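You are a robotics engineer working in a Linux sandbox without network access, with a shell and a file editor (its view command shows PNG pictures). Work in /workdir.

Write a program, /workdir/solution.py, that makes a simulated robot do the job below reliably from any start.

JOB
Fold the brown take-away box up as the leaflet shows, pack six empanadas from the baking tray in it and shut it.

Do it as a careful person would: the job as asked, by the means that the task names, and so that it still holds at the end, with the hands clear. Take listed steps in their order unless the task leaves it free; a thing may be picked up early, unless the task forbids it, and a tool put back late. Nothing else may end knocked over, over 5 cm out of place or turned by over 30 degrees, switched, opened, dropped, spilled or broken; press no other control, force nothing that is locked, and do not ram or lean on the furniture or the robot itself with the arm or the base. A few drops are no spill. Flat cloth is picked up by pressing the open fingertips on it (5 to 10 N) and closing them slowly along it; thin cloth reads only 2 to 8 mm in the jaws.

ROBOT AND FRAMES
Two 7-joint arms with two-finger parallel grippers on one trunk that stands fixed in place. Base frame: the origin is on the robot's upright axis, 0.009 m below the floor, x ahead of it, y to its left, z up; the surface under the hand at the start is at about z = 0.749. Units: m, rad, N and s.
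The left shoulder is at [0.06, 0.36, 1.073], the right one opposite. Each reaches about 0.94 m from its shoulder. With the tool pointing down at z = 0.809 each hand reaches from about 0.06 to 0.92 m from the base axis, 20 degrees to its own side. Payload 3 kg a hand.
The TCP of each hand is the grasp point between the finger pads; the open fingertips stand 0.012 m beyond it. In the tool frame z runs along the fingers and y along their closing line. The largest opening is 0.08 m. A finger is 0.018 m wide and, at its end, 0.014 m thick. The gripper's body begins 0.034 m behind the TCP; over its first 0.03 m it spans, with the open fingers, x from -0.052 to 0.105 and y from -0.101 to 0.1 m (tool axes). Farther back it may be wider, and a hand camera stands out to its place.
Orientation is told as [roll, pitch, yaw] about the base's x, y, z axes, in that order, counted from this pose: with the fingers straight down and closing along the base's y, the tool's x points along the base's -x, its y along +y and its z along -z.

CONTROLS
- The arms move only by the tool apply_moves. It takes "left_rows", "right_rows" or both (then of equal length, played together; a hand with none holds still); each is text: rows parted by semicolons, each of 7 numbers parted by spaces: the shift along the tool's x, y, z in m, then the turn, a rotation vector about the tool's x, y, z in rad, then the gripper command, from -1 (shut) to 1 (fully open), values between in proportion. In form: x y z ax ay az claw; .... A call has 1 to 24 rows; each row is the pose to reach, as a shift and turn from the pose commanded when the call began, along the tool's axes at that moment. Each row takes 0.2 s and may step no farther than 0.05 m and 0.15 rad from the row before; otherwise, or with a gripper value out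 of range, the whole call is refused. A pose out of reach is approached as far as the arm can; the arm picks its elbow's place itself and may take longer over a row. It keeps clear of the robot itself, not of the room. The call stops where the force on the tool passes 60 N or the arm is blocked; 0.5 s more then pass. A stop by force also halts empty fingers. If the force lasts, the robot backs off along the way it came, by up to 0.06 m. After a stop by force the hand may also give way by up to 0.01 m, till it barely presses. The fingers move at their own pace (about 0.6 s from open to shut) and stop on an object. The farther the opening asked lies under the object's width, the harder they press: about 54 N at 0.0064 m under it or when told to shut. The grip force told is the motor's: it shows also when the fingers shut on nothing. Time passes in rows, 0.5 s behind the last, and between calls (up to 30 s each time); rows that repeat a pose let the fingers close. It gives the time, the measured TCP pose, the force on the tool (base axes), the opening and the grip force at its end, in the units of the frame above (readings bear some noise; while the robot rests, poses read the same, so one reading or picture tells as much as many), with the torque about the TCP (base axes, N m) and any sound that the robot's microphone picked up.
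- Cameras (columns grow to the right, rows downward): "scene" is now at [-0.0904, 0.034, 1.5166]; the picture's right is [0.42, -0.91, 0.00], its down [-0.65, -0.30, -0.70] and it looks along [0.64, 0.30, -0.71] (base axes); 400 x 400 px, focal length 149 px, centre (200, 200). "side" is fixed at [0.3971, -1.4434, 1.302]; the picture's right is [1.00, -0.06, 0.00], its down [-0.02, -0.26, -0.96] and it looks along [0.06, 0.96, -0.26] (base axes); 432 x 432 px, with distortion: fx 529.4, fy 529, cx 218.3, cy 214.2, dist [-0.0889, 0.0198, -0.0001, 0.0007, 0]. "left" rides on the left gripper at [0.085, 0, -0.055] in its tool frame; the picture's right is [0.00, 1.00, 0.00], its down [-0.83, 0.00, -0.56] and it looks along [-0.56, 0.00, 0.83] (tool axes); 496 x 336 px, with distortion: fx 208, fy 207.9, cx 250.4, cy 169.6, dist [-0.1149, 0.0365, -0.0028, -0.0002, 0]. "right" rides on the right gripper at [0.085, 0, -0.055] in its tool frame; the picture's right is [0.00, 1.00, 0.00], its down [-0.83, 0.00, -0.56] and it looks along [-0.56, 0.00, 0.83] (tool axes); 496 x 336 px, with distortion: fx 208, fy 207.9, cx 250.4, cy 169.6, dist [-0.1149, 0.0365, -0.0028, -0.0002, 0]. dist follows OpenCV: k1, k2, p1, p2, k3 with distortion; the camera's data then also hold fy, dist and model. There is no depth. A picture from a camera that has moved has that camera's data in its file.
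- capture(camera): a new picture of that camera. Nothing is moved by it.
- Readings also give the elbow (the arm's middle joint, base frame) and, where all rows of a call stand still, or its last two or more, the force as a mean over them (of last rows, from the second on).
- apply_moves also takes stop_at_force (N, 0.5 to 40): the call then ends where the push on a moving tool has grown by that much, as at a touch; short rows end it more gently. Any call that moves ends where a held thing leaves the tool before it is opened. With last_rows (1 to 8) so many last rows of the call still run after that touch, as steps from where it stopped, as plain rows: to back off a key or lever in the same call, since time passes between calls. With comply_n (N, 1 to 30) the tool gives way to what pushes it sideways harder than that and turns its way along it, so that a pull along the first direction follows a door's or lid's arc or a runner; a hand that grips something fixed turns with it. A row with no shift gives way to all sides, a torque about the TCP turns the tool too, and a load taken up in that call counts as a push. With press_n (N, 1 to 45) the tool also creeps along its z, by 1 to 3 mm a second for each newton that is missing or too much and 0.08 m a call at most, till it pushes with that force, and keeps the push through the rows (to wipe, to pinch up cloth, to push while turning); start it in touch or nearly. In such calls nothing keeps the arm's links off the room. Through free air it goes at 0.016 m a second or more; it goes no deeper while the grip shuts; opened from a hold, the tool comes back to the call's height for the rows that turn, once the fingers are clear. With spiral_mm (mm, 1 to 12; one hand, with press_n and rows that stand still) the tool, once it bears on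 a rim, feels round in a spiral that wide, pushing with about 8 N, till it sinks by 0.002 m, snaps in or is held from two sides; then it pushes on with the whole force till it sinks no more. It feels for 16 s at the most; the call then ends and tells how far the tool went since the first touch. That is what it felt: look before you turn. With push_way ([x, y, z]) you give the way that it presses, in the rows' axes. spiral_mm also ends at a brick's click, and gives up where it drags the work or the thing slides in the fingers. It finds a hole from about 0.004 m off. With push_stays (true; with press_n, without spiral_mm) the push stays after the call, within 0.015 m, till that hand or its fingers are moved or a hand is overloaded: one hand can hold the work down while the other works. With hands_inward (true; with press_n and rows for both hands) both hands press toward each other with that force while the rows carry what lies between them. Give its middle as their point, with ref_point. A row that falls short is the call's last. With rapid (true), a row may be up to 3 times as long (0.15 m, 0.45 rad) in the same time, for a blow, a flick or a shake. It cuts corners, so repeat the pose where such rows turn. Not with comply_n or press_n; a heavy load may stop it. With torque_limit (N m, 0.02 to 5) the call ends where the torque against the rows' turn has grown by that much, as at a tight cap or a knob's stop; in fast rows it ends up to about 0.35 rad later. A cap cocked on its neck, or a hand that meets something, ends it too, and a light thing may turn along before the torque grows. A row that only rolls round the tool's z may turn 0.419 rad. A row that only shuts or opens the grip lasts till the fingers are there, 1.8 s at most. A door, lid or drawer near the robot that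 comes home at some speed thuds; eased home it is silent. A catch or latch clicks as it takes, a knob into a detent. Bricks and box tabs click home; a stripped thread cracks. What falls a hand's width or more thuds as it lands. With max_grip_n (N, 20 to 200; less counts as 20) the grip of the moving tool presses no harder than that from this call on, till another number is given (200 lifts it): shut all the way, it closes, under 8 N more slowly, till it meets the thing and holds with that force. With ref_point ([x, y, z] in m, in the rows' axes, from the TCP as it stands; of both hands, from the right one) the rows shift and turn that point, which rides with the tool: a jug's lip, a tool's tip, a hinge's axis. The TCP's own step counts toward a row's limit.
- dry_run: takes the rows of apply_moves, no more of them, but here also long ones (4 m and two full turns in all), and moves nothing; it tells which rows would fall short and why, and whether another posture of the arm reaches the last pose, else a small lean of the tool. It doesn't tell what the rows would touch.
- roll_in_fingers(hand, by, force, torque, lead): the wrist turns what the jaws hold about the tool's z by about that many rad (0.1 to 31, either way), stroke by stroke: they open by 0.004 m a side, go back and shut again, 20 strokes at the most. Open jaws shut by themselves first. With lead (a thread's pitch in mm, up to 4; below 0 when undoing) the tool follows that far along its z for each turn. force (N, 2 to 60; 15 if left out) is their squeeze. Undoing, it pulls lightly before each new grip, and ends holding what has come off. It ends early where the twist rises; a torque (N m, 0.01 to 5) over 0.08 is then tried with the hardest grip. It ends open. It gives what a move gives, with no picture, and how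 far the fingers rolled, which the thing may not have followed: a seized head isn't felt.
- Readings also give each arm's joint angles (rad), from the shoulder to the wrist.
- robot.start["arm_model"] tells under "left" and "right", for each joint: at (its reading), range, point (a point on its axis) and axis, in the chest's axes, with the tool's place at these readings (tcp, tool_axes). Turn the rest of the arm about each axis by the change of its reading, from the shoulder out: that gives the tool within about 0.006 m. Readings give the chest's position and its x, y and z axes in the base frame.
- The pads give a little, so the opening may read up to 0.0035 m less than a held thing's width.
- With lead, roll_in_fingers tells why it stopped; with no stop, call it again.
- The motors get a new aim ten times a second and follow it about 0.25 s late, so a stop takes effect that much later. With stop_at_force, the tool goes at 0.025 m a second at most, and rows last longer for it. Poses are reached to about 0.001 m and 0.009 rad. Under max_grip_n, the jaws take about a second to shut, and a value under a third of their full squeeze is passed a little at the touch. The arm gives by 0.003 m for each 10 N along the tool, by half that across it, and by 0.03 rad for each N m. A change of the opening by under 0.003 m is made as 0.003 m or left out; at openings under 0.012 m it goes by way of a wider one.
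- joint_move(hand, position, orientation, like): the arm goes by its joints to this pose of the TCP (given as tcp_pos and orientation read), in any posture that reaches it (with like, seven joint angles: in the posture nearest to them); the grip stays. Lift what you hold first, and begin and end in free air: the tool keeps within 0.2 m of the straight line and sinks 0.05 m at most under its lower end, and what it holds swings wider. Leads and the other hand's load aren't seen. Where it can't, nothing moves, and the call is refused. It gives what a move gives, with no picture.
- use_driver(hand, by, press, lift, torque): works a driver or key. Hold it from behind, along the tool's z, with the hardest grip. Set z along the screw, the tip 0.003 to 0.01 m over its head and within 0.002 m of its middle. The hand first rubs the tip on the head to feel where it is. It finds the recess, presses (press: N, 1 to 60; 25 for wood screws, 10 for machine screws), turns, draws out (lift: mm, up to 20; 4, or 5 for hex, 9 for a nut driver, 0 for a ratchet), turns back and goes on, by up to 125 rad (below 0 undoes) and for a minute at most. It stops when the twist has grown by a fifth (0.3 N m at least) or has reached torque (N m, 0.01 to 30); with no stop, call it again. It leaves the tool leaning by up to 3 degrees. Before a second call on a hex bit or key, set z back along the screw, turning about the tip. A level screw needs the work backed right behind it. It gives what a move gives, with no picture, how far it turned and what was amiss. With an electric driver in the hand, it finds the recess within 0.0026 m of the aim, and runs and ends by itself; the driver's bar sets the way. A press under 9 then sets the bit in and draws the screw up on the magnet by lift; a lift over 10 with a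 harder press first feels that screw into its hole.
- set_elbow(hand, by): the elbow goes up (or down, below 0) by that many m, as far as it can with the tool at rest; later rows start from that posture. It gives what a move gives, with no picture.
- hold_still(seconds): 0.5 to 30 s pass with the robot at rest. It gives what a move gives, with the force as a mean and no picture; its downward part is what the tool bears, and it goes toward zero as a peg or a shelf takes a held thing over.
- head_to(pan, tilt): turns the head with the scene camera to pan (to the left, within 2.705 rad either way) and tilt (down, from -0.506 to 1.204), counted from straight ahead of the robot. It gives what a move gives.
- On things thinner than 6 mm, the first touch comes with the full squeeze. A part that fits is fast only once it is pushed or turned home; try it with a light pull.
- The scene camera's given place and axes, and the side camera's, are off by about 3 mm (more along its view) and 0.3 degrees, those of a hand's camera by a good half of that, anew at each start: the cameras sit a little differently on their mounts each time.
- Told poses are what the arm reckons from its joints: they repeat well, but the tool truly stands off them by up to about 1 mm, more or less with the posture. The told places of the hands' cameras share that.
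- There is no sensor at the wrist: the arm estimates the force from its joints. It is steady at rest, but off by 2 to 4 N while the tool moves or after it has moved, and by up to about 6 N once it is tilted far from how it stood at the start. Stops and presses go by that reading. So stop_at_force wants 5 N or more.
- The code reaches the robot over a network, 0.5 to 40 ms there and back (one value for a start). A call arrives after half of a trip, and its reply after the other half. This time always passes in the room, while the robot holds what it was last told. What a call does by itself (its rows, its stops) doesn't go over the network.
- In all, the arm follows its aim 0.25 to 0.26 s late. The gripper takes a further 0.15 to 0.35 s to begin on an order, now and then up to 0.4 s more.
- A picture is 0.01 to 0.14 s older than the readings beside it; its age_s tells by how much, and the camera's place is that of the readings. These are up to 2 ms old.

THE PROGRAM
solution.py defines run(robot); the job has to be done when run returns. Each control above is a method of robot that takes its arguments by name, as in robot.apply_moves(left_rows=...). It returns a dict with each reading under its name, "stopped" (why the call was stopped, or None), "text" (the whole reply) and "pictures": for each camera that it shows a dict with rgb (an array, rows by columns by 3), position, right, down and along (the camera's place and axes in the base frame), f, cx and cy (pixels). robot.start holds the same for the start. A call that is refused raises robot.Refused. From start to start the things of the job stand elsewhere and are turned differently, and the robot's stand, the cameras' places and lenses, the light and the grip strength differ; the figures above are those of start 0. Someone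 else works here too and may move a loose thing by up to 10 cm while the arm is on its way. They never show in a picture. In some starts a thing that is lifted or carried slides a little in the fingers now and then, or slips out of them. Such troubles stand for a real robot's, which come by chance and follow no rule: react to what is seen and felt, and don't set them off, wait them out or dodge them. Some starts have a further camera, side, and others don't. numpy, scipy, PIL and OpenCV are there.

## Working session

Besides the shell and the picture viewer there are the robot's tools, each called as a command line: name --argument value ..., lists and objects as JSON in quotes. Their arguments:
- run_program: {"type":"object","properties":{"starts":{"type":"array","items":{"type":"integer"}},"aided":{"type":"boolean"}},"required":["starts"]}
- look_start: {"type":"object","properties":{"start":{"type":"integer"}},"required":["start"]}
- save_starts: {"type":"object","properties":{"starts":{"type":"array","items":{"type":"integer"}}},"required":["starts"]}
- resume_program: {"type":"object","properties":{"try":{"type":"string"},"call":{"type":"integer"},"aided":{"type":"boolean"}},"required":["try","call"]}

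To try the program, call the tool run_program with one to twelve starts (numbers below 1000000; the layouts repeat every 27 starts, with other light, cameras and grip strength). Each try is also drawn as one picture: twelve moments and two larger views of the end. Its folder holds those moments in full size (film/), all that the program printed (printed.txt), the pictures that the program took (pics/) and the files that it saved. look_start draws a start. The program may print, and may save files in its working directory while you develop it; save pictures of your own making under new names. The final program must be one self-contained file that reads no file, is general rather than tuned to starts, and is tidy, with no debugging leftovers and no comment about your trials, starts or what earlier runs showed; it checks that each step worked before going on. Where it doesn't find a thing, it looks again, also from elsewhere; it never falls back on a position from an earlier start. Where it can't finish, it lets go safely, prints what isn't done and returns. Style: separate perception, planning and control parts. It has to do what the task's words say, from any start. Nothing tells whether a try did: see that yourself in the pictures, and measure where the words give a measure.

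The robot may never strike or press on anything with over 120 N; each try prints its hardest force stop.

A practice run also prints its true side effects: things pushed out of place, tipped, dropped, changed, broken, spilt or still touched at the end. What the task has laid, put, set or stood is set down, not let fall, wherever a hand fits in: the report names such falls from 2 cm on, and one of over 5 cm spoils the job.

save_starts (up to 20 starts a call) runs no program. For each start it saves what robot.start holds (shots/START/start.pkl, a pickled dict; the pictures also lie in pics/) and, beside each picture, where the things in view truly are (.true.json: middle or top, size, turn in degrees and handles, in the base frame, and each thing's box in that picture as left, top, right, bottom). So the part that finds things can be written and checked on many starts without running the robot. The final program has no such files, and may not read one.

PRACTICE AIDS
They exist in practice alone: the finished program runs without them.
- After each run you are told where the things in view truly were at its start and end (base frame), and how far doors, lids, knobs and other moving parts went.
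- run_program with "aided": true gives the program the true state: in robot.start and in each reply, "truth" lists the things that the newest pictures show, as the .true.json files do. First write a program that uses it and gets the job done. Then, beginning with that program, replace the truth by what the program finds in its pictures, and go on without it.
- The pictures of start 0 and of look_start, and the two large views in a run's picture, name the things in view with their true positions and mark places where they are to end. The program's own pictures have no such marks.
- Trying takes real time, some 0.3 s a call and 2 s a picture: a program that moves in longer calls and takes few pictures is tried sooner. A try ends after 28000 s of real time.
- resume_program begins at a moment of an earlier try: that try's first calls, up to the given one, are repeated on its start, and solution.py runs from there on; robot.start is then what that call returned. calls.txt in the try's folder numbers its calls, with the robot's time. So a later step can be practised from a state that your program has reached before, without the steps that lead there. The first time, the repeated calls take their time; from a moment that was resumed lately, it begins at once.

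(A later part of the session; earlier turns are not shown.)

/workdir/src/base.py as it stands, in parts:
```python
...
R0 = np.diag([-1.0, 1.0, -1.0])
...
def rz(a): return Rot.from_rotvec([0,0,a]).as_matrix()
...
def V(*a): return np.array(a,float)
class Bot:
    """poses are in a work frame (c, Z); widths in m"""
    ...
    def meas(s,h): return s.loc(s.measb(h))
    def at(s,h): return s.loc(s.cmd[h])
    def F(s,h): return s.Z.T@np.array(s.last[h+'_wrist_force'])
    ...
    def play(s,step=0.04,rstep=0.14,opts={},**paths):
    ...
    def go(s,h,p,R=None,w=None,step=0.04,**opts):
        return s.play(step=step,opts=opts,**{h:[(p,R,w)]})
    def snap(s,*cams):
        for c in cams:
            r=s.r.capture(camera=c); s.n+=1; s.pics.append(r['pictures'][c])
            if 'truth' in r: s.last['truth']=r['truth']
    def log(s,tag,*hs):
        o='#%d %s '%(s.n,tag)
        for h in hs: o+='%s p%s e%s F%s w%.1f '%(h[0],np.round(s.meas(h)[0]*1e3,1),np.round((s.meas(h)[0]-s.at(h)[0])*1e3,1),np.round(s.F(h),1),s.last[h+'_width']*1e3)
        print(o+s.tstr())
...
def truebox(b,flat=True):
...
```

View /workdir/v/a.png

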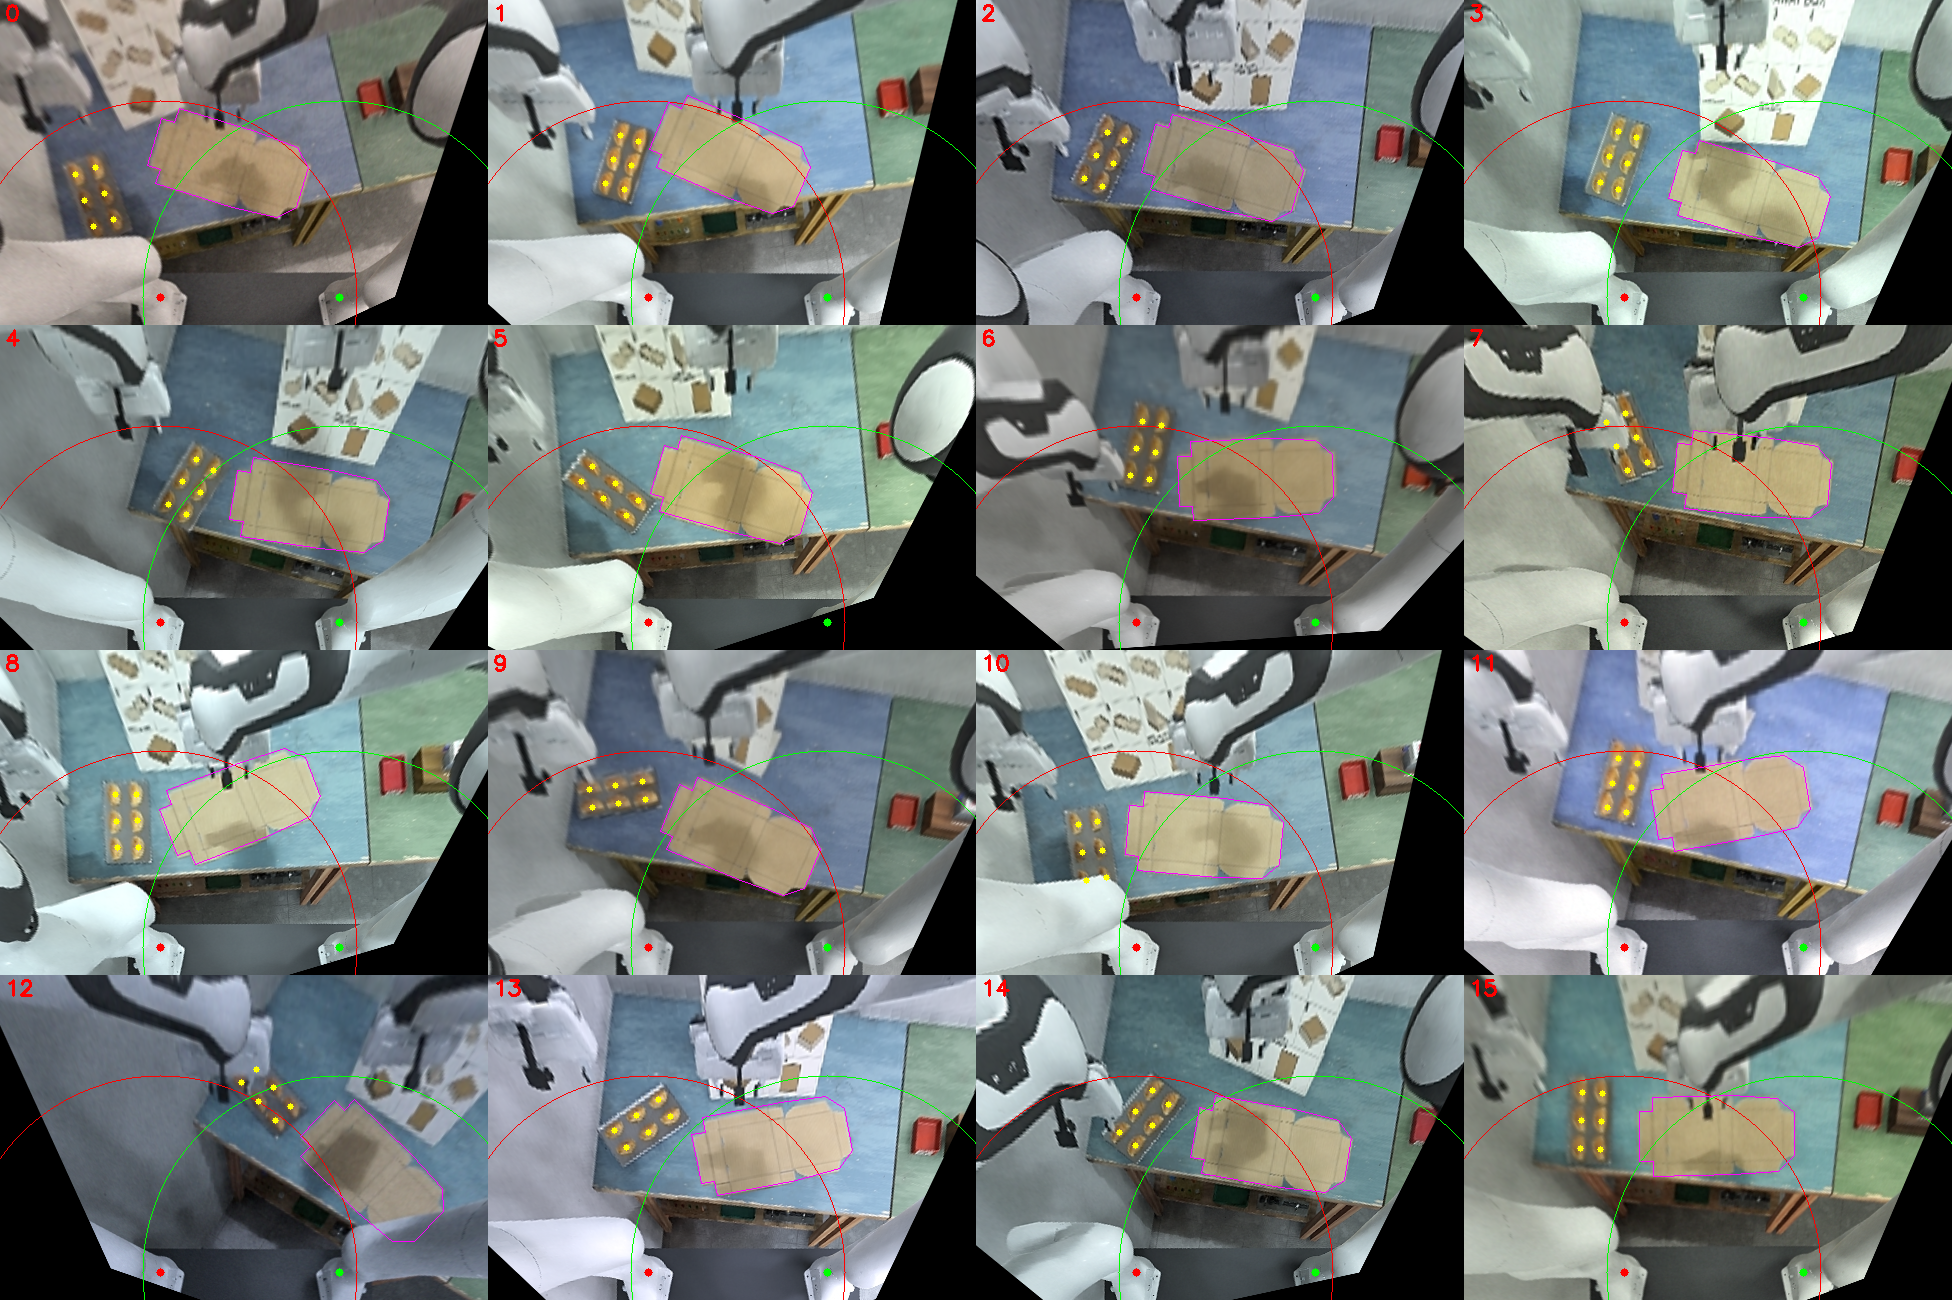

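```bash
cd /workdir; python -c "
import cv2,numpy as np
a=[cv2.imread(f'runs/003_start3/pics/{n}_right.png')[::-1,::-1] for n in ('002','006')]
cv2.imwrite('v/a.png',cv2.resize(np.hstack(a),None,fx=1.8,fy=1.8,interpolation=cv2.INTER_CUBIC))"
```

```text
(no output)
```

View /workdir/v/a.png

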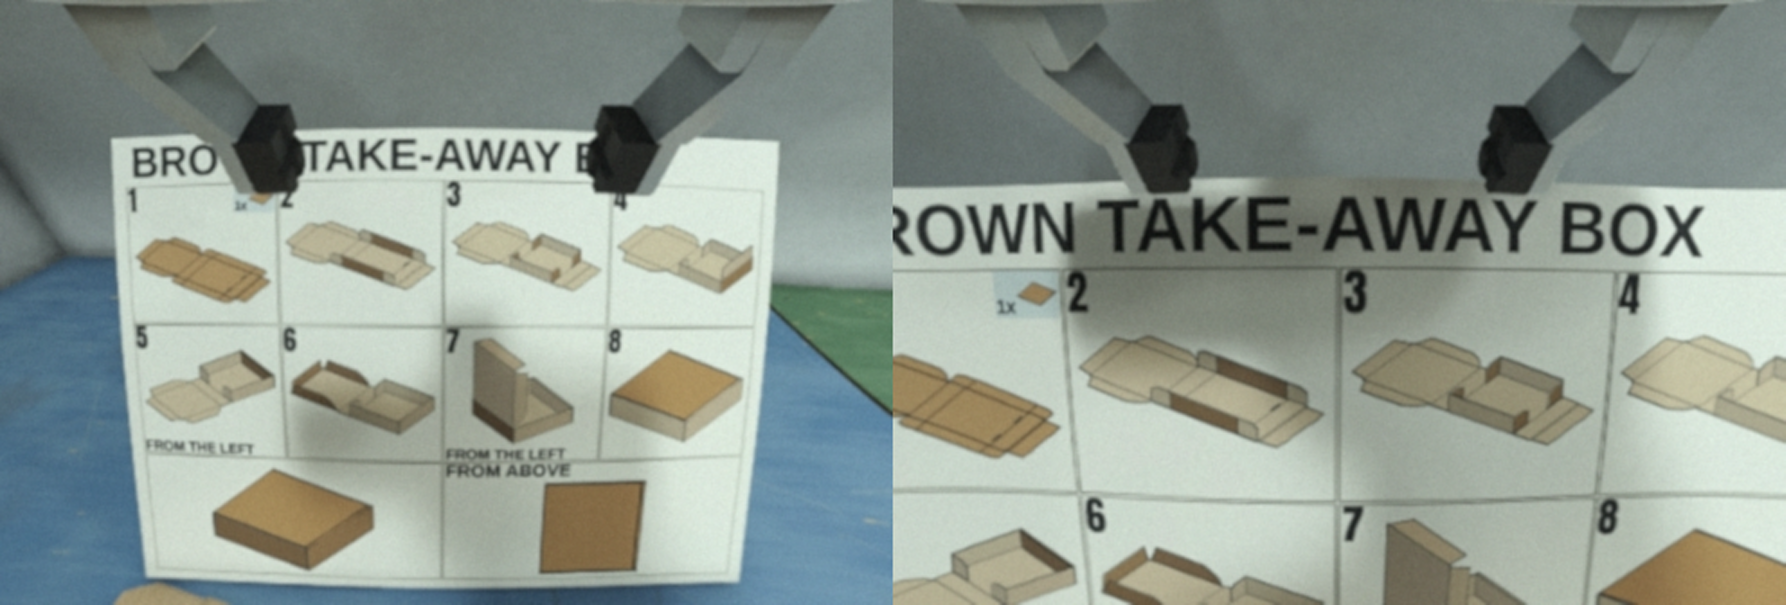

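```bash
cd /workdir; cat > src/e1.py <<'EOF'
T=0.0024; FT=0.014
def ang(b,name):
    for t in b.last['truth']:
        if t['name'][20:]==name: return t['now']*D
def stroke(b,h,name,hinge,out,L,yaw,a=None,press=0.016,thmax=33,slip=0.006,sq=0.003,phiend=None,thend=25,hold=4,dth=2.5,gap=0.005,verbose=True):
    truebox(b); phi0=ang(b,name) or 0
    u=V(np.cos(out),np.sin(out),0); ax=np.cross(V(0,0,1),-u)
    R1=rz(yaw)@R0; s=np.sign(R1[:,1]@-u)
    def pose(th,w,uA,pr):
        R=Rot.from_rotvec(ax*th).as_matrix()@R1
        return (V(*hinge,T-pr)-u*uA-R@V(0,s*(w/2+FT),0.012),R,w)
    a=min(a or 1,0.08-gap-L*np.cos(phi0)); w0=a+L*np.cos(phi0)+gap; uA=a+FT
    th0=-1.5*D if phi0<3*D else 2*D
    b.play(**{h:[(b.at(h)[0]*[1,1,0]+[0,0,0.12],),pose(th0,w0,uA,-0.1),pose(th0,w0,uA,-0.006)]})
    b.play(step=0.003,**{h:[pose(th0,w0,uA,press)]}); b.log('press a%.0f'%(a*1e3),h)
    hh=L*np.sin(phi0)+0.001
    def stick(th,uA):
        d=np.arcsin(min(1,(hh+uA*np.sin(th))/L)); return th+d, uA*np.cos(th)+L*np.cos(d)-FT
    w=stick(0,uA)[1]-sq
    b.play(**{h:[pose(th0,w,uA,press)]*3}); b.log('close %.0f'%b.last[h+'_grip_force'],h)
    ths=np.arange(0,thmax+0.1,dth)*D; P=[]
    for i,th in enumerate(ths):
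        ua=uA-slip*th/ths[-1]
        phi,wn=stick(th,ua); wn-=sq
        if w-wn>0.0015: w=min(wn,w-0.0031)
        P.append(pose(th,w,ua,press))
        if len(P)==4 or i==len(ths)-1:
            b.play(**{h:P}); P=[]
            if verbose: b.log('th%.0f phi%.0f g%.0f'%(th/D,phi/D,b.last[h+'_grip_force']),h)
    if phiend:
        phis=np.arange(phi,phiend*D+4*D,4*D); P=[]; th1=th
        for i,phi in enumerate(phis):
            th=th1+(thend*D-th1)*min(1,(phi-phis[0])/max(1e-3,(110*D-phis[0])))
            d=phi-th
            wn=(ua*np.cos(th)+L*np.cos(d) if d<np.pi/2 else ua*np.cos(th)+ua*np.sin(th)/np.tan(d))-FT+T/2-0.002
            if w-wn>0.0015: w=min(wn,w-0.0031)
            P.append(pose(th,w,ua,press))
            if len(P)==4 or i==len(phis)-1:
                b.play(**{h:P}); P=[]
                if verbose: b.log('th%.0f phi%.0f g%.0f'%(th/D,phi/D,b.last[h+'_grip_force']),h)
    b.last=b.r.hold_still(seconds=hold); b.n+=1; b.log('held',h)
    b.snap(h)
    p,R,_=pose(th,w,ua,0.0)
    b.play(**{h:[(p,R,w),(p+[0,0,0.005]+u*0.005,R,0.08),(p+[0,0,0.005]+u*0.005,R,0.08),(p+[0,0,0.07]+u*0.02,R,0.08)]}); b.log('off')
EOF
cat src/base.py src/e1.py > solution.py; cat >> solution.py <<'EOF'
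def run(robot):
    b=Bot(robot)
    b.c=V(0.554,-0.0455,0.7487); b.Z=rz(10.7*D)
    b.go('left',b.at('left')[0]+[-0.1,0,0.05])
    stroke(b,'right','right side',(-0.106,0),np.pi,0.052,90*D)
    stroke(b,'right','right side',(-0.106,0),np.pi,0.052,90*D,thmax=28,slip=0.002,phiend=125)
    b.go('right',V(-0.12,-0.26,0.15),rz(90*D)@R0); b.snap('right')
    stroke(b,'right','right lid wing',(-0.1025,-0.275),np.pi,0.0435,90*D)
    stroke(b,'right','right lid wing',(-0.1025,-0.275),np.pi,0.0435,90*D,thmax=25,slip=0.002,phiend=145)
EOF
```

```text
(no output)
```

run_program --starts '[13]' --aided true

```text
start 13: the program ran to its end; ended at 88 s after 52 calls; force stops 4, the hardest at 128 N; side effects: none; picture: runs/016_start13/film.png
truly, at the start (base frame, m): brown take-away box middle [0.554, -0.045, 0.75], turned -169.0 degrees; empanada middle [0.682, 0.27, 0.764], turned 123.0 degrees; brown take-away box inside top [0.554, -0.047, 0.751], turned -169.0 degrees; empanada middle [0.628, 0.495, 0.764], turned 129.0 degrees; empanada middle [0.558, 0.446, 0.764], turned 122.0 degrees; empanada middle [0.752, 0.319, 0.764], turned 128.0 degrees; empanada middle [0.62, 0.358, 0.764], turned 127.0 degrees; empanada middle [0.69, 0.407, 0.764], turned 120.0 degrees; brown take-away box front wall middle [0.529, 0.084, 0.75], turned to -0.0 degrees (shut 90.0, open 0.0); brown take-away box right side middle [0.424, -0.07, 0.75], turned to 0.0 degrees (shut 90.0, open 0.0); brown take-away box right front ear middle [0.399, 0.06, 0.75], turned to -0.0 degrees (shut 90.0, open 0.0); brown take-away box wall top middle [0.524, 0.113, 0.75], turned to -0.0 degrees (shut 90.0, open 0.0); brown take-away box inner wall middle [0.518, 0.141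, 0.75], turned to -0.0 degrees (shut 90.0, open 0.0); brown take-away box left side middle [0.684, -0.021, 0.75], turned to 0.0 degrees (shut 90.0, open 0.0); brown take-away box back wall middle [0.578, -0.175, 0.75], turned to -0.0 degrees (shut 90.0, open 0.0); brown take-away box left front ear middle [0.659, 0.109, 0.75], turned to -0.0 degrees (shut 90.0, open 0.0)
truly, at the end (base frame, m): brown take-away box middle [0.625, -0.028, 0.75], turned -166.0 degrees; empanada middle [0.685, 0.271, 0.764], turned 124.0 degrees; brown take-away box inside top [0.625, -0.03, 0.751], turned -166.0 degrees; empanada middle [0.628, 0.496, 0.764], turned 130.0 degrees; empanada middle [0.559, 0.445, 0.764], turned 123.0 degrees; empanada middle [0.755, 0.321, 0.764], turned 129.0 degrees; empanada middle [0.622, 0.358, 0.764], turned 128.0 degrees; empanada middle [0.692, 0.408, 0.764], turned 121.0 degrees; brown take-away box right lid wing middle [0.57, -0.314, 0.756], turned to 18.3 degrees (shut 90.0, open 0.0); brown take-away box lid middle [0.688, -0.28, 0.75], turned to 0.0 degrees (shut 90.0, open 0.0); brown take-away box right back ear middle [0.529, -0.188, 0.75], turned to 0.2 degrees (shut 90.0, open 0.0); brown take-away box lid flap middle [0.718, -0.4, 0.75], turned to 0.4 degrees (shut 90.0, open 0.0); brown take-away box back wall middle [0.657, -0.156, 0.75], turned to -0.0 degrees (shut 90.0, open 0.0); brown take-away box left lid wing middle [0.809, -0.254, 0.75], turned to 0.1 degrees (shut 90.0, open 0.0); brown take-away box right side middle [0.496, -0.061, 0.75], turned to 0.7 degrees (shut 90.0, open 0.0); brown take-away box left back ear middle [0.785, -0.124, 0.75], turned to 0.0 degrees (shut 90.0, open 0.0)
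truly, parts that move: brown take-away box front wall turns from 90 (shut) to 0 (open) degrees: -0 at the start, -0 to -0 on the way, 0 at the end; brown take-away box right side turns from 90 (shut) to 0 (open) degrees: 0 at the start, -0.1 to 7.2 on the way, 0.7 at the end; brown take-away box right front ear turns from 90 (shut) to 0 (open) degrees: -0 at the start, -0 to 0.1 on the way, 0.1 at the end; brown take-away box wall top turns from 90 (shut) to 0 (open) degrees: -0 at the start, -0 to -0 on the way, -0 at the end; brown take-away box inner wall turns from 90 (shut) to 0 (open) degrees: -0 at the start, -0 to -0 on the way, -0 at the end; brown take-away box left side turns from 90 (shut) to 0 (open) degrees: 0 at the start, 0 to 0.1 on the way, 0.1 at the end; brown take-away box back wall turns from 90 (shut) to 0 (open) degrees: -0 at the start, -0.2 to -0 on the way, -0 at the end; brown take-away box left front ear turns from 90 (shut) to 0 (open) degrees: -0 at the start, -0 to -0 on the way, -0 at the end
  39.9] w38.2 box[5 2 1] y-170 t0
#21 th25 phi107 g0 r p[-88.3   1.8  21.3] e[ 1.3  1.8 12.9] F[-12.7  -1.8  39. ] w21.4 box[4 2 1] y-170 t0
#22 th25 phi123 g0 r p[-85.2   1.5  20. ] e[-0.3  1.5 13.9] F[-14.8  -2.   40.5] w14.7 
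#23 th25 phi127 g0 r p[-85.2   1.5  20. ] e[-0.3  1.5 13.9] F[-14.9  -1.9  40.6] w14.7 
#24 held r p[-85.1   1.5  20. ] e[-0.2  1.5 13.9] F[-14.7  -1.9  40.5] w14.7 
#26 off box[27  1  1] y-170 t0
#30 press a32 r p[-109.9 -275.4   13.1] e[ 1.4 -0.4 16.1] F[-11.9   2.3  43.3] w80.0 box[1 0 1] y-170 t0
   #31 stopped in row 3 (right hand): the force on the tool passed its limit at 128 N (the readings are from after the stop); the commanded pose is now the measured one
#31 close 0 r p[-105.8 -275.9   13.6] e[0. 0. 0.] F[0.1 1.7 5. ] w71.8 box[5 1 1] y-170 t0 RLW=1
#32 th7 phi16 g12 r p[-101.9 -275.7   16.9] e[ 3.  -0.7 12.3] F[-7.2  1.9 31.3] w70.7 box[7 0 1] y-170 t0 RLW=10
#33 th18 phi36 g14 r p[ -97.6 -275.9   23.8] e[ 3.7 -0.9 11.9] F[-7.   0.2 31.2] w68.6 box[8 0 1] y-170 t0 RLW=28
#34 th28 phi54 g0 r p[ -92.5 -275.6   29.2] e[ 1.5 -0.6 12.7] F[-14.2   2.3  38.7] w56.6 box[18 -1  1] y-170 t0 RLW=14
#35 th32 phi63 g0 r p[ -87.7 -275.7   30.5] e[ 3.2 -0.7 12.1] F[-8.2  1.6 36.7] w51.4 
#36 held r p[ -87.7 -275.7   30.5] e[ 3.2 -0.7 12.1] F[-8.3  1.5 36.6] w51.4 
#38 off box[22  0  1] y-170 t0
#40 press a33 r p[-106.9 -275.6   13.4] e[ 2.3 -0.6 13.1] F[-8.6 -0.1 34. ] w79.4 box[2 0 1] y-170 t0
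#41 close 17 r p[-103.1 -276.    13.9] e[ 2.  -1.  13.8] F[-10.9   0.5  33.7] w75.4 box[3 0 1] y-170 t0 RLW=15
#42 th7 phi31 g0 r p[ -99.8 -276.2   17.3] e[ 2.8 -1.2 12.7] F[-6.2 -1.6 31. ] w67.4 box[8 1 1] y-169 t0 RLW=16
#43 th18 phi53 g13 r p[ -94.1 -275.8   23.9] e[ 2.6 -0.8 12.5] F[-8.7  0.4 31.9] w64.6 box[9 1 1] y-169 t0 RLW=31
#44 th25 phi69 g0 r p[ -86.  -275.4   27. ] e[ 3.4 -0.4 12.6] F[-4.5  1.1 31.7] w51.7 box[11  3  1] y-168 t0 RLW=18
#45 th25 phi81 g0 r p[ -84.8 -275.5   26.1] e[ 3.1 -0.5 12.4] F[-6.3  1.9 34. ] w48.3 
#46 th25 phi97 g0 r p[ -80.9 -275.5   24.6] e[ 1.4 -0.5 13.5] F[-11.5   1.7  37. ] w38.4 box[11  2  1] y-168 t0
#47 th25 phi113 g0 r p[ -76.8 -275.4   22.8] e[ 0.7 -0.4 13.9] F[-14.2   0.9  40.8] w27.5 box[10  2  1] y-168 t0
#48 th25 phi129 g0 r p[ -73.9 -275.6   21.2] e[ 0.8 -0.6 13.6] F[-13.5   1.1  40.7] w21.0 
#49 th25 phi145 g0 r p[ -70.  -275.2   19.5] e[ 1.9 -0.2 13.3] F[-10.4   0.8  37.9] w12.2 
#50 held r p[ -70.  -275.3   19.5] e[ 1.9 -0.3 13.3] F[-10.2   0.7  37.5] w12.3 
#52 off box[17  4  1] y-166 t0
```

```bash
cd /workdir; head -32 runs/016_start13/printed.txt | cut -c1-200; sed -n 4,8p runs/016_start13/calls.txt | cut -c1-300
```

```text
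#3 press a23 r p[-123.4    0.    13.2] e[-0.1  0.  16.2] F[-10.3  -7.9  44.4] w80.0 box[0 0 1] y-169 t0
   #4 stopped in row 2 (right hand): the force on the tool passed its limit at 70 N (the readings are from after the stop); the commanded pose is now the measured one
#4 close 0 r p[-120.4    0.8   15.1] e[0. 0. 0.] F[-0.7 -1.7  6.5] w72.2 box[2 1 1] y-169 t0
#5 th7 phi14 g14 r p[-114.7    1.9   16.6] e[ 2.1  1.9 12. ] F[-8.7 -1.3 34. ] w71.2 box[7 1 1] y-170 t0 RS=7
   #6 stopped in row 2 (right hand): the force on the tool passed its limit at 60 N (the readings are from after the stop); the commanded pose is now the measured one
#6 th18 phi30 g0 r p[-113.     2.    18.1] e[0. 0. 0.] F[-0.5  0.1  2.5] w68.6 box[11  0  1] y-170 t0 RS=0
#7 th28 phi45 g0 r p[-101.3    2.    29.5] e[ 6.   2.  12.2] F[ 0.9  0.4 31.3] w58.2 box[10  0  1] y-170 t0
#8 th32 phi52 g0 r p[-98.5   2.   32. ] e[ 5.7  2.  12.8] F[-1.3 -0.7 36.5] w57.6 
#9 held r p[-98.5   2.   32. ] e[ 5.7  2.  12.8] F[-1.  -0.7 35.3] w57.6 
#11 off box[7 0 1] y-170 t0
#13 press a23 r p[-122.9    0.6   13.3] e[ 0.4  0.6 16.3] F[-12.1  -5.2  44.9] w79.5 box[1 1 1] y-170 t0
   #14 stopped in row 3 (right hand): the force on the tool passed its limit at 82 N (the readings are from after the stop); the commanded pose is now the measured one
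#14 close 0 r p[-120.2    1.4   13.7] e[0. 0. 0.] F[-0.3 -0.3  1.4] w71.5 box[4 1 1] y-170 t0
#15 th7 phi14 g0 r p[-114.7    1.8   17.3] e[ 2.8  1.8 12.5] F[-8.1 -0.6 30.1] w70.6 box[7 2 1] y-170 t0
#16 th18 phi31 g0 r p[-110.5    2.    24.1] e[ 2.3  2.  11.7] F[-6.1 -1.1 29.4] w70.1 box[8 2 1] y-170 t0
#17 th28 phi47 g0 r p[-103.2    2.1   30.5] e[ 2.5  2.1 12.5] F[-8.  -1.  33.6] w64.0 box[7 2 1] y-170 t0
#18 th27 phi59 g0 r p[-101.3    1.8   29.2] e[ 3.2  1.8 12.2] F[-5.4 -1.  33.4] w58.2 
#19 th26 phi75 g0 r p[-98.5   2.   27.4] e[ 2.1  2.  12.9] F[-10.6  -1.8  36.4] w50.7 box[6 2 1] y-170 t0
#20 th26 phi91 g0 r p[-94.1   1.7  24.7] e[ 1.2  1.7 13.2] F[-13.8  -2.5  39.9] w38.2 box[5 2 1] y-170 t0
#21 th25 phi107 g0 r p[-88.3   1.8  21.3] e[ 1.3  1.8 12.9] F[-12.7  -1.8  39. ] w21.4 box[4 2 1] y-170 t0
#22 th25 phi123 g0 r p[-85.2   1.5  20. ] e[-0.3  1.5 13.9] F[-14.8  -2.   40.5] w14.7 
#23 th25 phi127 g0 r p[-85.2   1.5  20. ] e[-0.3  1.5 13.9] F[-14.9  -1.9  40.6] w14.7 
#24 held r p[-85.1   1.5  20. ] e[-0.2  1.5 13.9] F[-14.7  -1.9  40.5] w14.7 
#26 off box[27  1  1] y-170 t0
#30 press a32 r p[-109.9 -275.4   13.1] e[ 1.4 -0.4 16.1] F[-11.9   2.3  43.3] w80.0 box[1 0 1] y-170 t0
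   #31 stopped in row 3 (right hand): the force on the tool passed its limit at 128 N (the readings are from after the stop); the commanded pose is now the measured one
#31 close 0 r p[-105.8 -275.9   13.6] e[0. 0. 0.] F[0.1 1.7 5. ] w71.8 box[5 1 1] y-170 t0 RLW=1
#32 th7 phi16 g12 r p[-101.9 -275.7   16.9] e[ 3.  -0.7 12.3] F[-7.2  1.9 31.3] w70.7 box[7 0 1] y-170 t0 RLW=10
#33 th18 phi36 g14 r p[ -97.6 -275.9   23.8] e[ 3.7 -0.9 11.9] F[-7.   0.2 31.2] w68.6 box[8 0 1] y-170 t0 RLW=28
#34 th28 phi54 g0 r p[ -92.5 -275.6   29.2] e[ 1.5 -0.6 12.7] F[-14.2   2.3  38.7] w56.6 box[18 -1  1] y-170 t0 RLW=14
#35 th32 phi63 g0 r p[ -87.7 -275.7   30.5] e[ 3.2 -0.7 12.1] F[-8.2  1.6 36.7] w51.4 
#36 held r p[ -87.7 -275.7   30.5] e[ 3.2 -0.7 12.1] F[-8.3  1.5 36.6] w51.4 
4 8.6 s apply_moves
5 10.5 s apply_moves
6 11.3 s apply_moves
7 13.3 s apply_moves
8 14.3 s apply_moves
```

View /workdir/runs/016_start13/film.png

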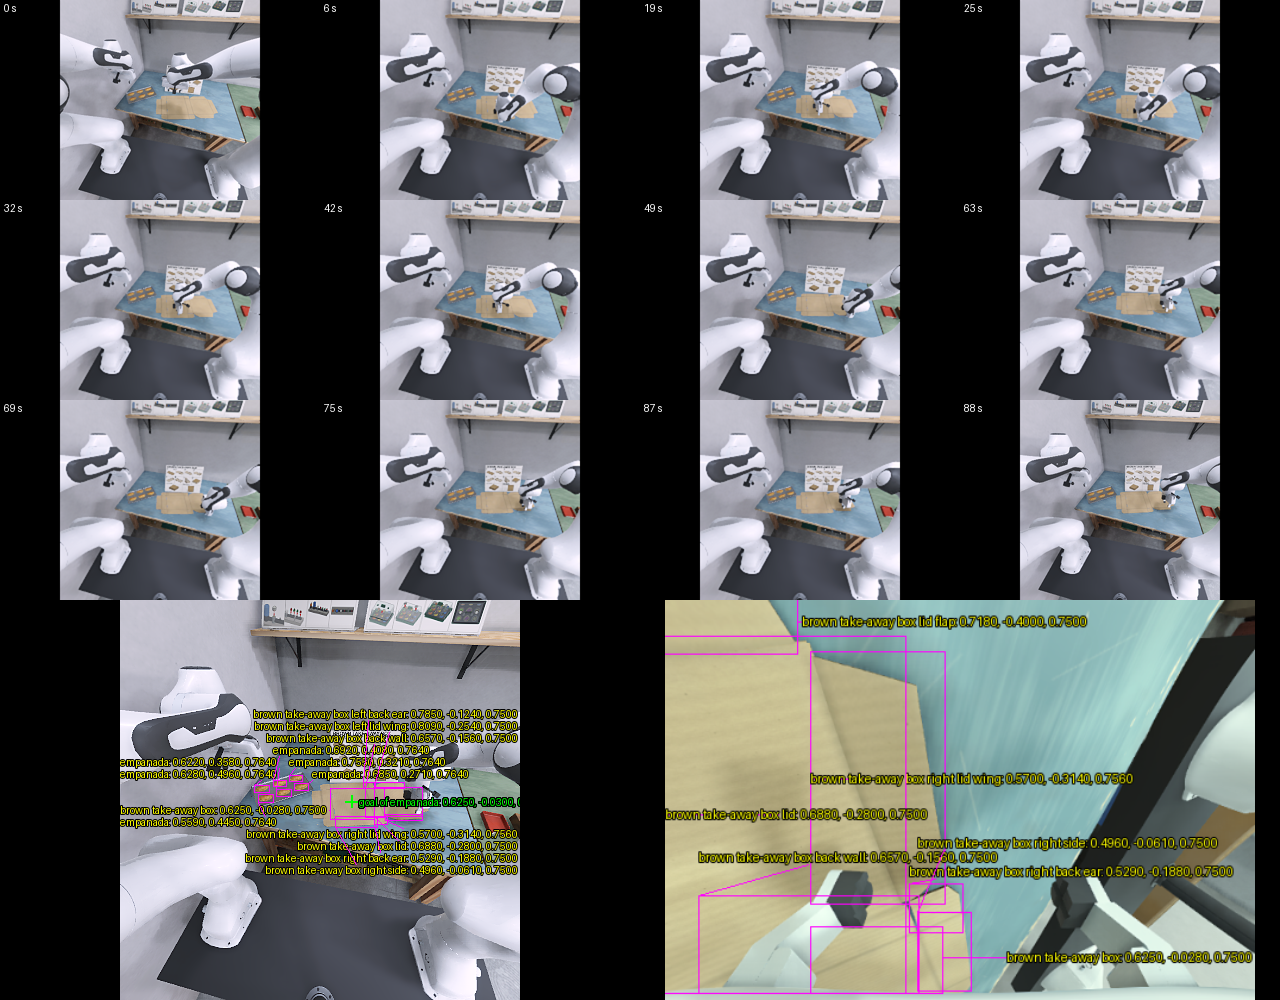

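```bash
cd /workdir; ls runs/016_start13/pics runs/015_start13/pics | tr '\n' ' '; python -c "
import cv2,numpy as np,glob
fs=sorted(glob.glob('runs/015_start13/pics/0*_right.png'))[1:]+sorted(glob.glob('runs/016_start13/pics/0*_right.png'))[1:2]
a=[cv2.imread(f)[::-1,::-1][20:170,120:370] for f in fs]
a=a[:4]+[a[0]*0]*(4-len(a))
cv2.imwrite('v/a.png',cv2.resize(np.vstack([np.hstack(a[:2]),np.hstack(a[2:])]),None,fx=3.2,fy=3.2,interpolation=cv2.INTER_CUBIC))"
```

```text
runs/015_start13/pics: 000_left.json 000_left.png 000_right.json 000_right.png 000_scene.json 000_scene.png 000_side.json 000_side.png 010_right.json 010_right.png 019_right.json 019_right.png 030_right.json 030_right.png  runs/016_start13/pics: 000_left.json 000_left.png 000_right.json 000_right.png 000_scene.json 000_scene.png 000_side.json 000_side.png 013_right.json 013_right.png 032_right.json 032_right.png 035_right.json 035_right.png 047_right.json 047_right.png 065_right.json 065_right.png 
```

View /workdir/v/a.png

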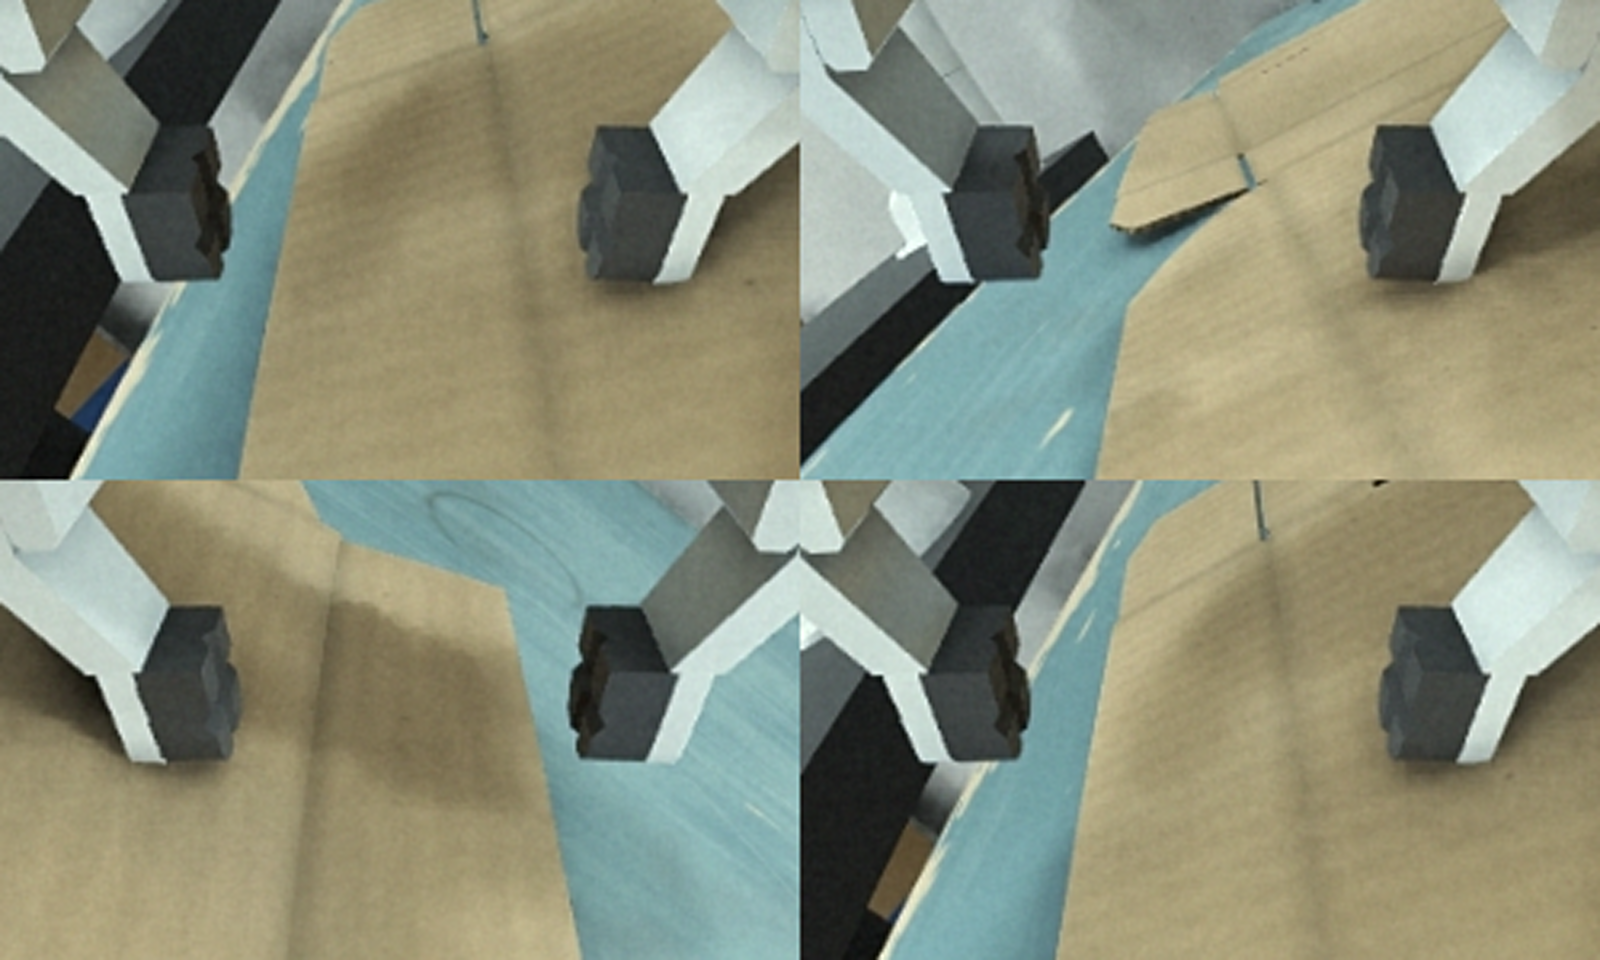

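```bash
cd /workdir
cat > src/e1.py <<'EOF'
T=0.0024; FT=0.014
import sys
LOG=open('log.txt','w')
def P(*a): print(*a,file=LOG,flush=True)
def ang(b,name):
    for t in b.last['truth']:
        if t['name'][20:]==name: return t['now']*D
    return np.nan
def lift(b,h,name,hinge,out,L,yaw,a=0.02,press=0.008,sq=0.002,gap=0.004,steps=(12,18,23,27,31),thmax=33,dth=3,FTp=0.014):
    u=V(np.cos(out),np.sin(out),0); ax=np.cross(V(0,0,1),-u)
    R1=rz(yaw)@R0; s=np.sign(R1[:,1]@-u)
    def pose(th,w,uA,pr):
        R=Rot.from_rotvec(ax*th).as_matrix()@R1
        return (V(*hinge,T-pr)-u*uA-R@V(0,s*(w/2+FT),0.012),R,w)
    truebox(b)
    b.play(**{h:[(b.at(h)[0]*[1,1,0]+[0,0,0.12],),pose(0,0.08,0.03,-0.1)]}); b.snap(h)
    truebox(b); phi0=ang(b,name)
    a=min(a,0.08-gap-L*np.cos(phi0)); w=a+L*np.cos(phi0)+gap; uA=a+FT
    th0=-1.5*D if phi0<3*D else 1*D
    P('---',name,'phi0 %.0f a %.0f press %.0f'%(phi0/D,a*1e3,press*1e3))
    def rep(tag):
        p,R=b.meas(h); wm=b.last[h+'_width']; bx=[t for t in b.last['truth'] if t['name']=='brown take-away box'][0]
        sh=(b.Z.T@(np.array(bx['centre'])-b.c))@u
        th=np.arcsin(-s*R[2,1]); A=p+R@V(0,s*wm/2,0.012); B=p+R@V(0,-s*wm/2,0.012); f=ang(b,name)
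        E=V(*hinge,T/2)+u*(sh+L*np.cos(f))+V(0,0,L*np.sin(f)); e=E-B
        P('%-6s th%5.1f phi%3.0f w%.1f/%.1f g%3.0f Fz%3.0f Fu%3.0f a%5.1f gap%5.1f h%5.1f sh%3.0f'%(tag,th/D,f/D,wm*1e3,b.w[h]*1e3,b.last[h+'_grip_force'],b.F(h)[2],b.F(h)@u,((V(*hinge,0)-A)@u+sh)*1e3,e@R[:,1]*s*1e3,-e@R[:,2]*1e3,sh*1e3),[l for l in b.last['text'].split('\n') if l.startswith('hardest')] or '',b.last['stopped'] or '')
    b.play(**{h:[pose(th0,w,uA,-0.006)]})
    b.play(step=0.003,**{h:[pose(th0,w,uA,press)]}); rep('press')
    w-=gap+sq
    b.play(**{h:[pose(th0,w,uA,press)]*3}); rep('close')
    steps=list(steps)
    for th in np.arange(dth,thmax+0.1,dth):
        b.play(**{h:[pose(th*D,w,uA,press)]}); rep('tilt')
        if steps and th>=steps[0]:
            steps.pop(0); w-=0.0031
            b.play(**{h:[pose(th*D,w,uA,press)]*2}); rep('step')
        if th>12 and ang(b,name)<phi0+3*D: break
    p,R,_=pose(th*D,w,uA,-0.002)
    b.play(**{h:[(p,R,w),(p+[0,0,0.07]+u*0.02,R,w)]}); rep('off')
EOF
cat src/base.py src/e1.py > solution.py; cat >> solution.py <<'EOF'
def run(robot):
    b=Bot(robot)
    b.c=V(0.554,-0.0455,0.7487); b.Z=rz(10.7*D)
    b.go('left',b.at('left')[0]+[-0.1,0,0.05])
    lift(b,'right','right side',(-0.106,0),np.pi,0.052,90*D)
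    lift(b,'right','right side',(-0.106,0),np.pi,0.052,90*D,steps=(3,9,15,21,27))
    lift(b,'right','right lid wing',(-0.1025,-0.275),np.pi,0.0435,90*D,press=0.011)
    lift(b,'right','right lid wing',(-0.1025,-0.275),np.pi,0.0435,90*D,press=0.011,steps=(3,9,15,21,27))
EOF
```

```text
(no output)
```

run_program --starts '[13]' --aided true

```text
start 13: the program ran to its end; ended at 70 s after 71 calls; force stops 0; side effects: none; picture: runs/017_start13/film.png
truly, at the start (base frame, m): brown take-away box middle [0.554, -0.045, 0.75], turned -169.0 degrees; empanada middle [0.682, 0.27, 0.764], turned 123.0 degrees; brown take-away box inside top [0.554, -0.047, 0.751], turned -169.0 degrees; empanada middle [0.628, 0.495, 0.764], turned 129.0 degrees; empanada middle [0.558, 0.446, 0.764], turned 122.0 degrees; empanada middle [0.752, 0.319, 0.764], turned 128.0 degrees; empanada middle [0.62, 0.358, 0.764], turned 127.0 degrees; empanada middle [0.69, 0.407, 0.764], turned 120.0 degrees; brown take-away box front wall middle [0.529, 0.084, 0.75], turned to -0.0 degrees (shut 90.0, open 0.0); brown take-away box right side middle [0.424, -0.07, 0.75], turned to 0.0 degrees (shut 90.0, open 0.0); brown take-away box right front ear middle [0.399, 0.06, 0.75], turned to -0.0 degrees (shut 90.0, open 0.0); brown take-away box wall top middle [0.524, 0.113, 0.75], turned to -0.0 degrees (shut 90.0, open 0.0); brown take-away box inner wall middle [0.518, 0.141, 0.75], turned to -0.0 degrees (shut 90.0, open 0.0); brown take-away box left side middle [0.684, -0.021, 0.75], turned to 0.0 degrees (shut 90.0, open 0.0); brown take-away box back wall middle [0.578, -0.175, 0.75], turned to -0.0 degrees (shut 90.0, open 0.0); brown take-away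 box left front ear middle [0.659, 0.109, 0.75], turned to -0.0 degrees (shut 90.0, open 0.0)
truly, at the end (base frame, m): brown take-away box middle [0.586, -0.036, 0.75], turned -167.0 degrees; empanada middle [0.682, 0.27, 0.764], turned 123.0 degrees; brown take-away box inside top [0.586, -0.037, 0.751], turned -167.0 degrees; empanada middle [0.628, 0.495, 0.764], turned 129.0 degrees; empanada middle [0.558, 0.446, 0.764], turned 122.0 degrees; empanada middle [0.752, 0.319, 0.764], turned 128.0 degrees; empanada middle [0.62, 0.358, 0.764], turned 127.0 degrees; empanada middle [0.69, 0.407, 0.764], turned 120.0 degrees; brown take-away box right lid wing middle [0.526, -0.319, 0.761], turned to 32.0 degrees (shut 90.0, open 0.0); brown take-away box lid middle [0.643, -0.289, 0.75], turned to 0.0 degrees (shut 90.0, open 0.0); brown take-away box right back ear middle [0.486, -0.193, 0.75], turned to 0.0 degrees (shut 90.0, open 0.0); brown take-away box lid flap middle [0.67, -0.409, 0.75], turned to 0.2 degrees (shut 90.0, open 0.0); brown take-away box back wall middle [0.615, -0.164, 0.75], turned to -0.0 degrees (shut 90.0, open 0.0); brown take-away box left lid wing middle [0.764, -0.266, 0.75], turned to 0.1 degrees (shut 90.0, open 0.0); brown take-away box right side middle [0.457, -0.064, 0.75], turned to 0.0 degrees (shut 90.0, open 0.0); brown take-away box left back ear middle [0.744, -0.135, 0.75], turned to 0.0 degrees (shut 90.0, open 0.0)
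truly, parts that move: brown take-away box front wall turns from 90 (shut) to 0 (open) degrees: -0 at the start, -0 to -0 on the way, 0 at the end; brown take-away box right side turns from 90 (shut) to 0 (open) degrees: 0 at the start, 0 to 8.1 on the way, 0 at the end; brown take-away box right front ear turns from 90 (shut) to 0 (open) degrees: -0 at the start, -0 to -0 on the way, 0 at the end; brown take-away box wall top turns from 90 (shut) to 0 (open) degrees: -0 at the start, -0 to -0 on the way, 0 at the end; brown take-away box inner wall turns from 90 (shut) to 0 (open) degrees: -0 at the start, -0 to -0 on the way, 0 at the end; brown take-away box left side turns from 90 (shut) to 0 (open) degrees: 0 at the start, 0 to 0 on the way, 0 at the end; brown take-away box back wall turns from 90 (shut) to 0 (open) degrees: -0 at the start, -0.1 to -0 on the way, -0 at the end; brown take-away box left front ear turns from 90 (shut) to 0 (open) degrees: -0 at the start, -0 to -0 on the way, -0 at the end
```

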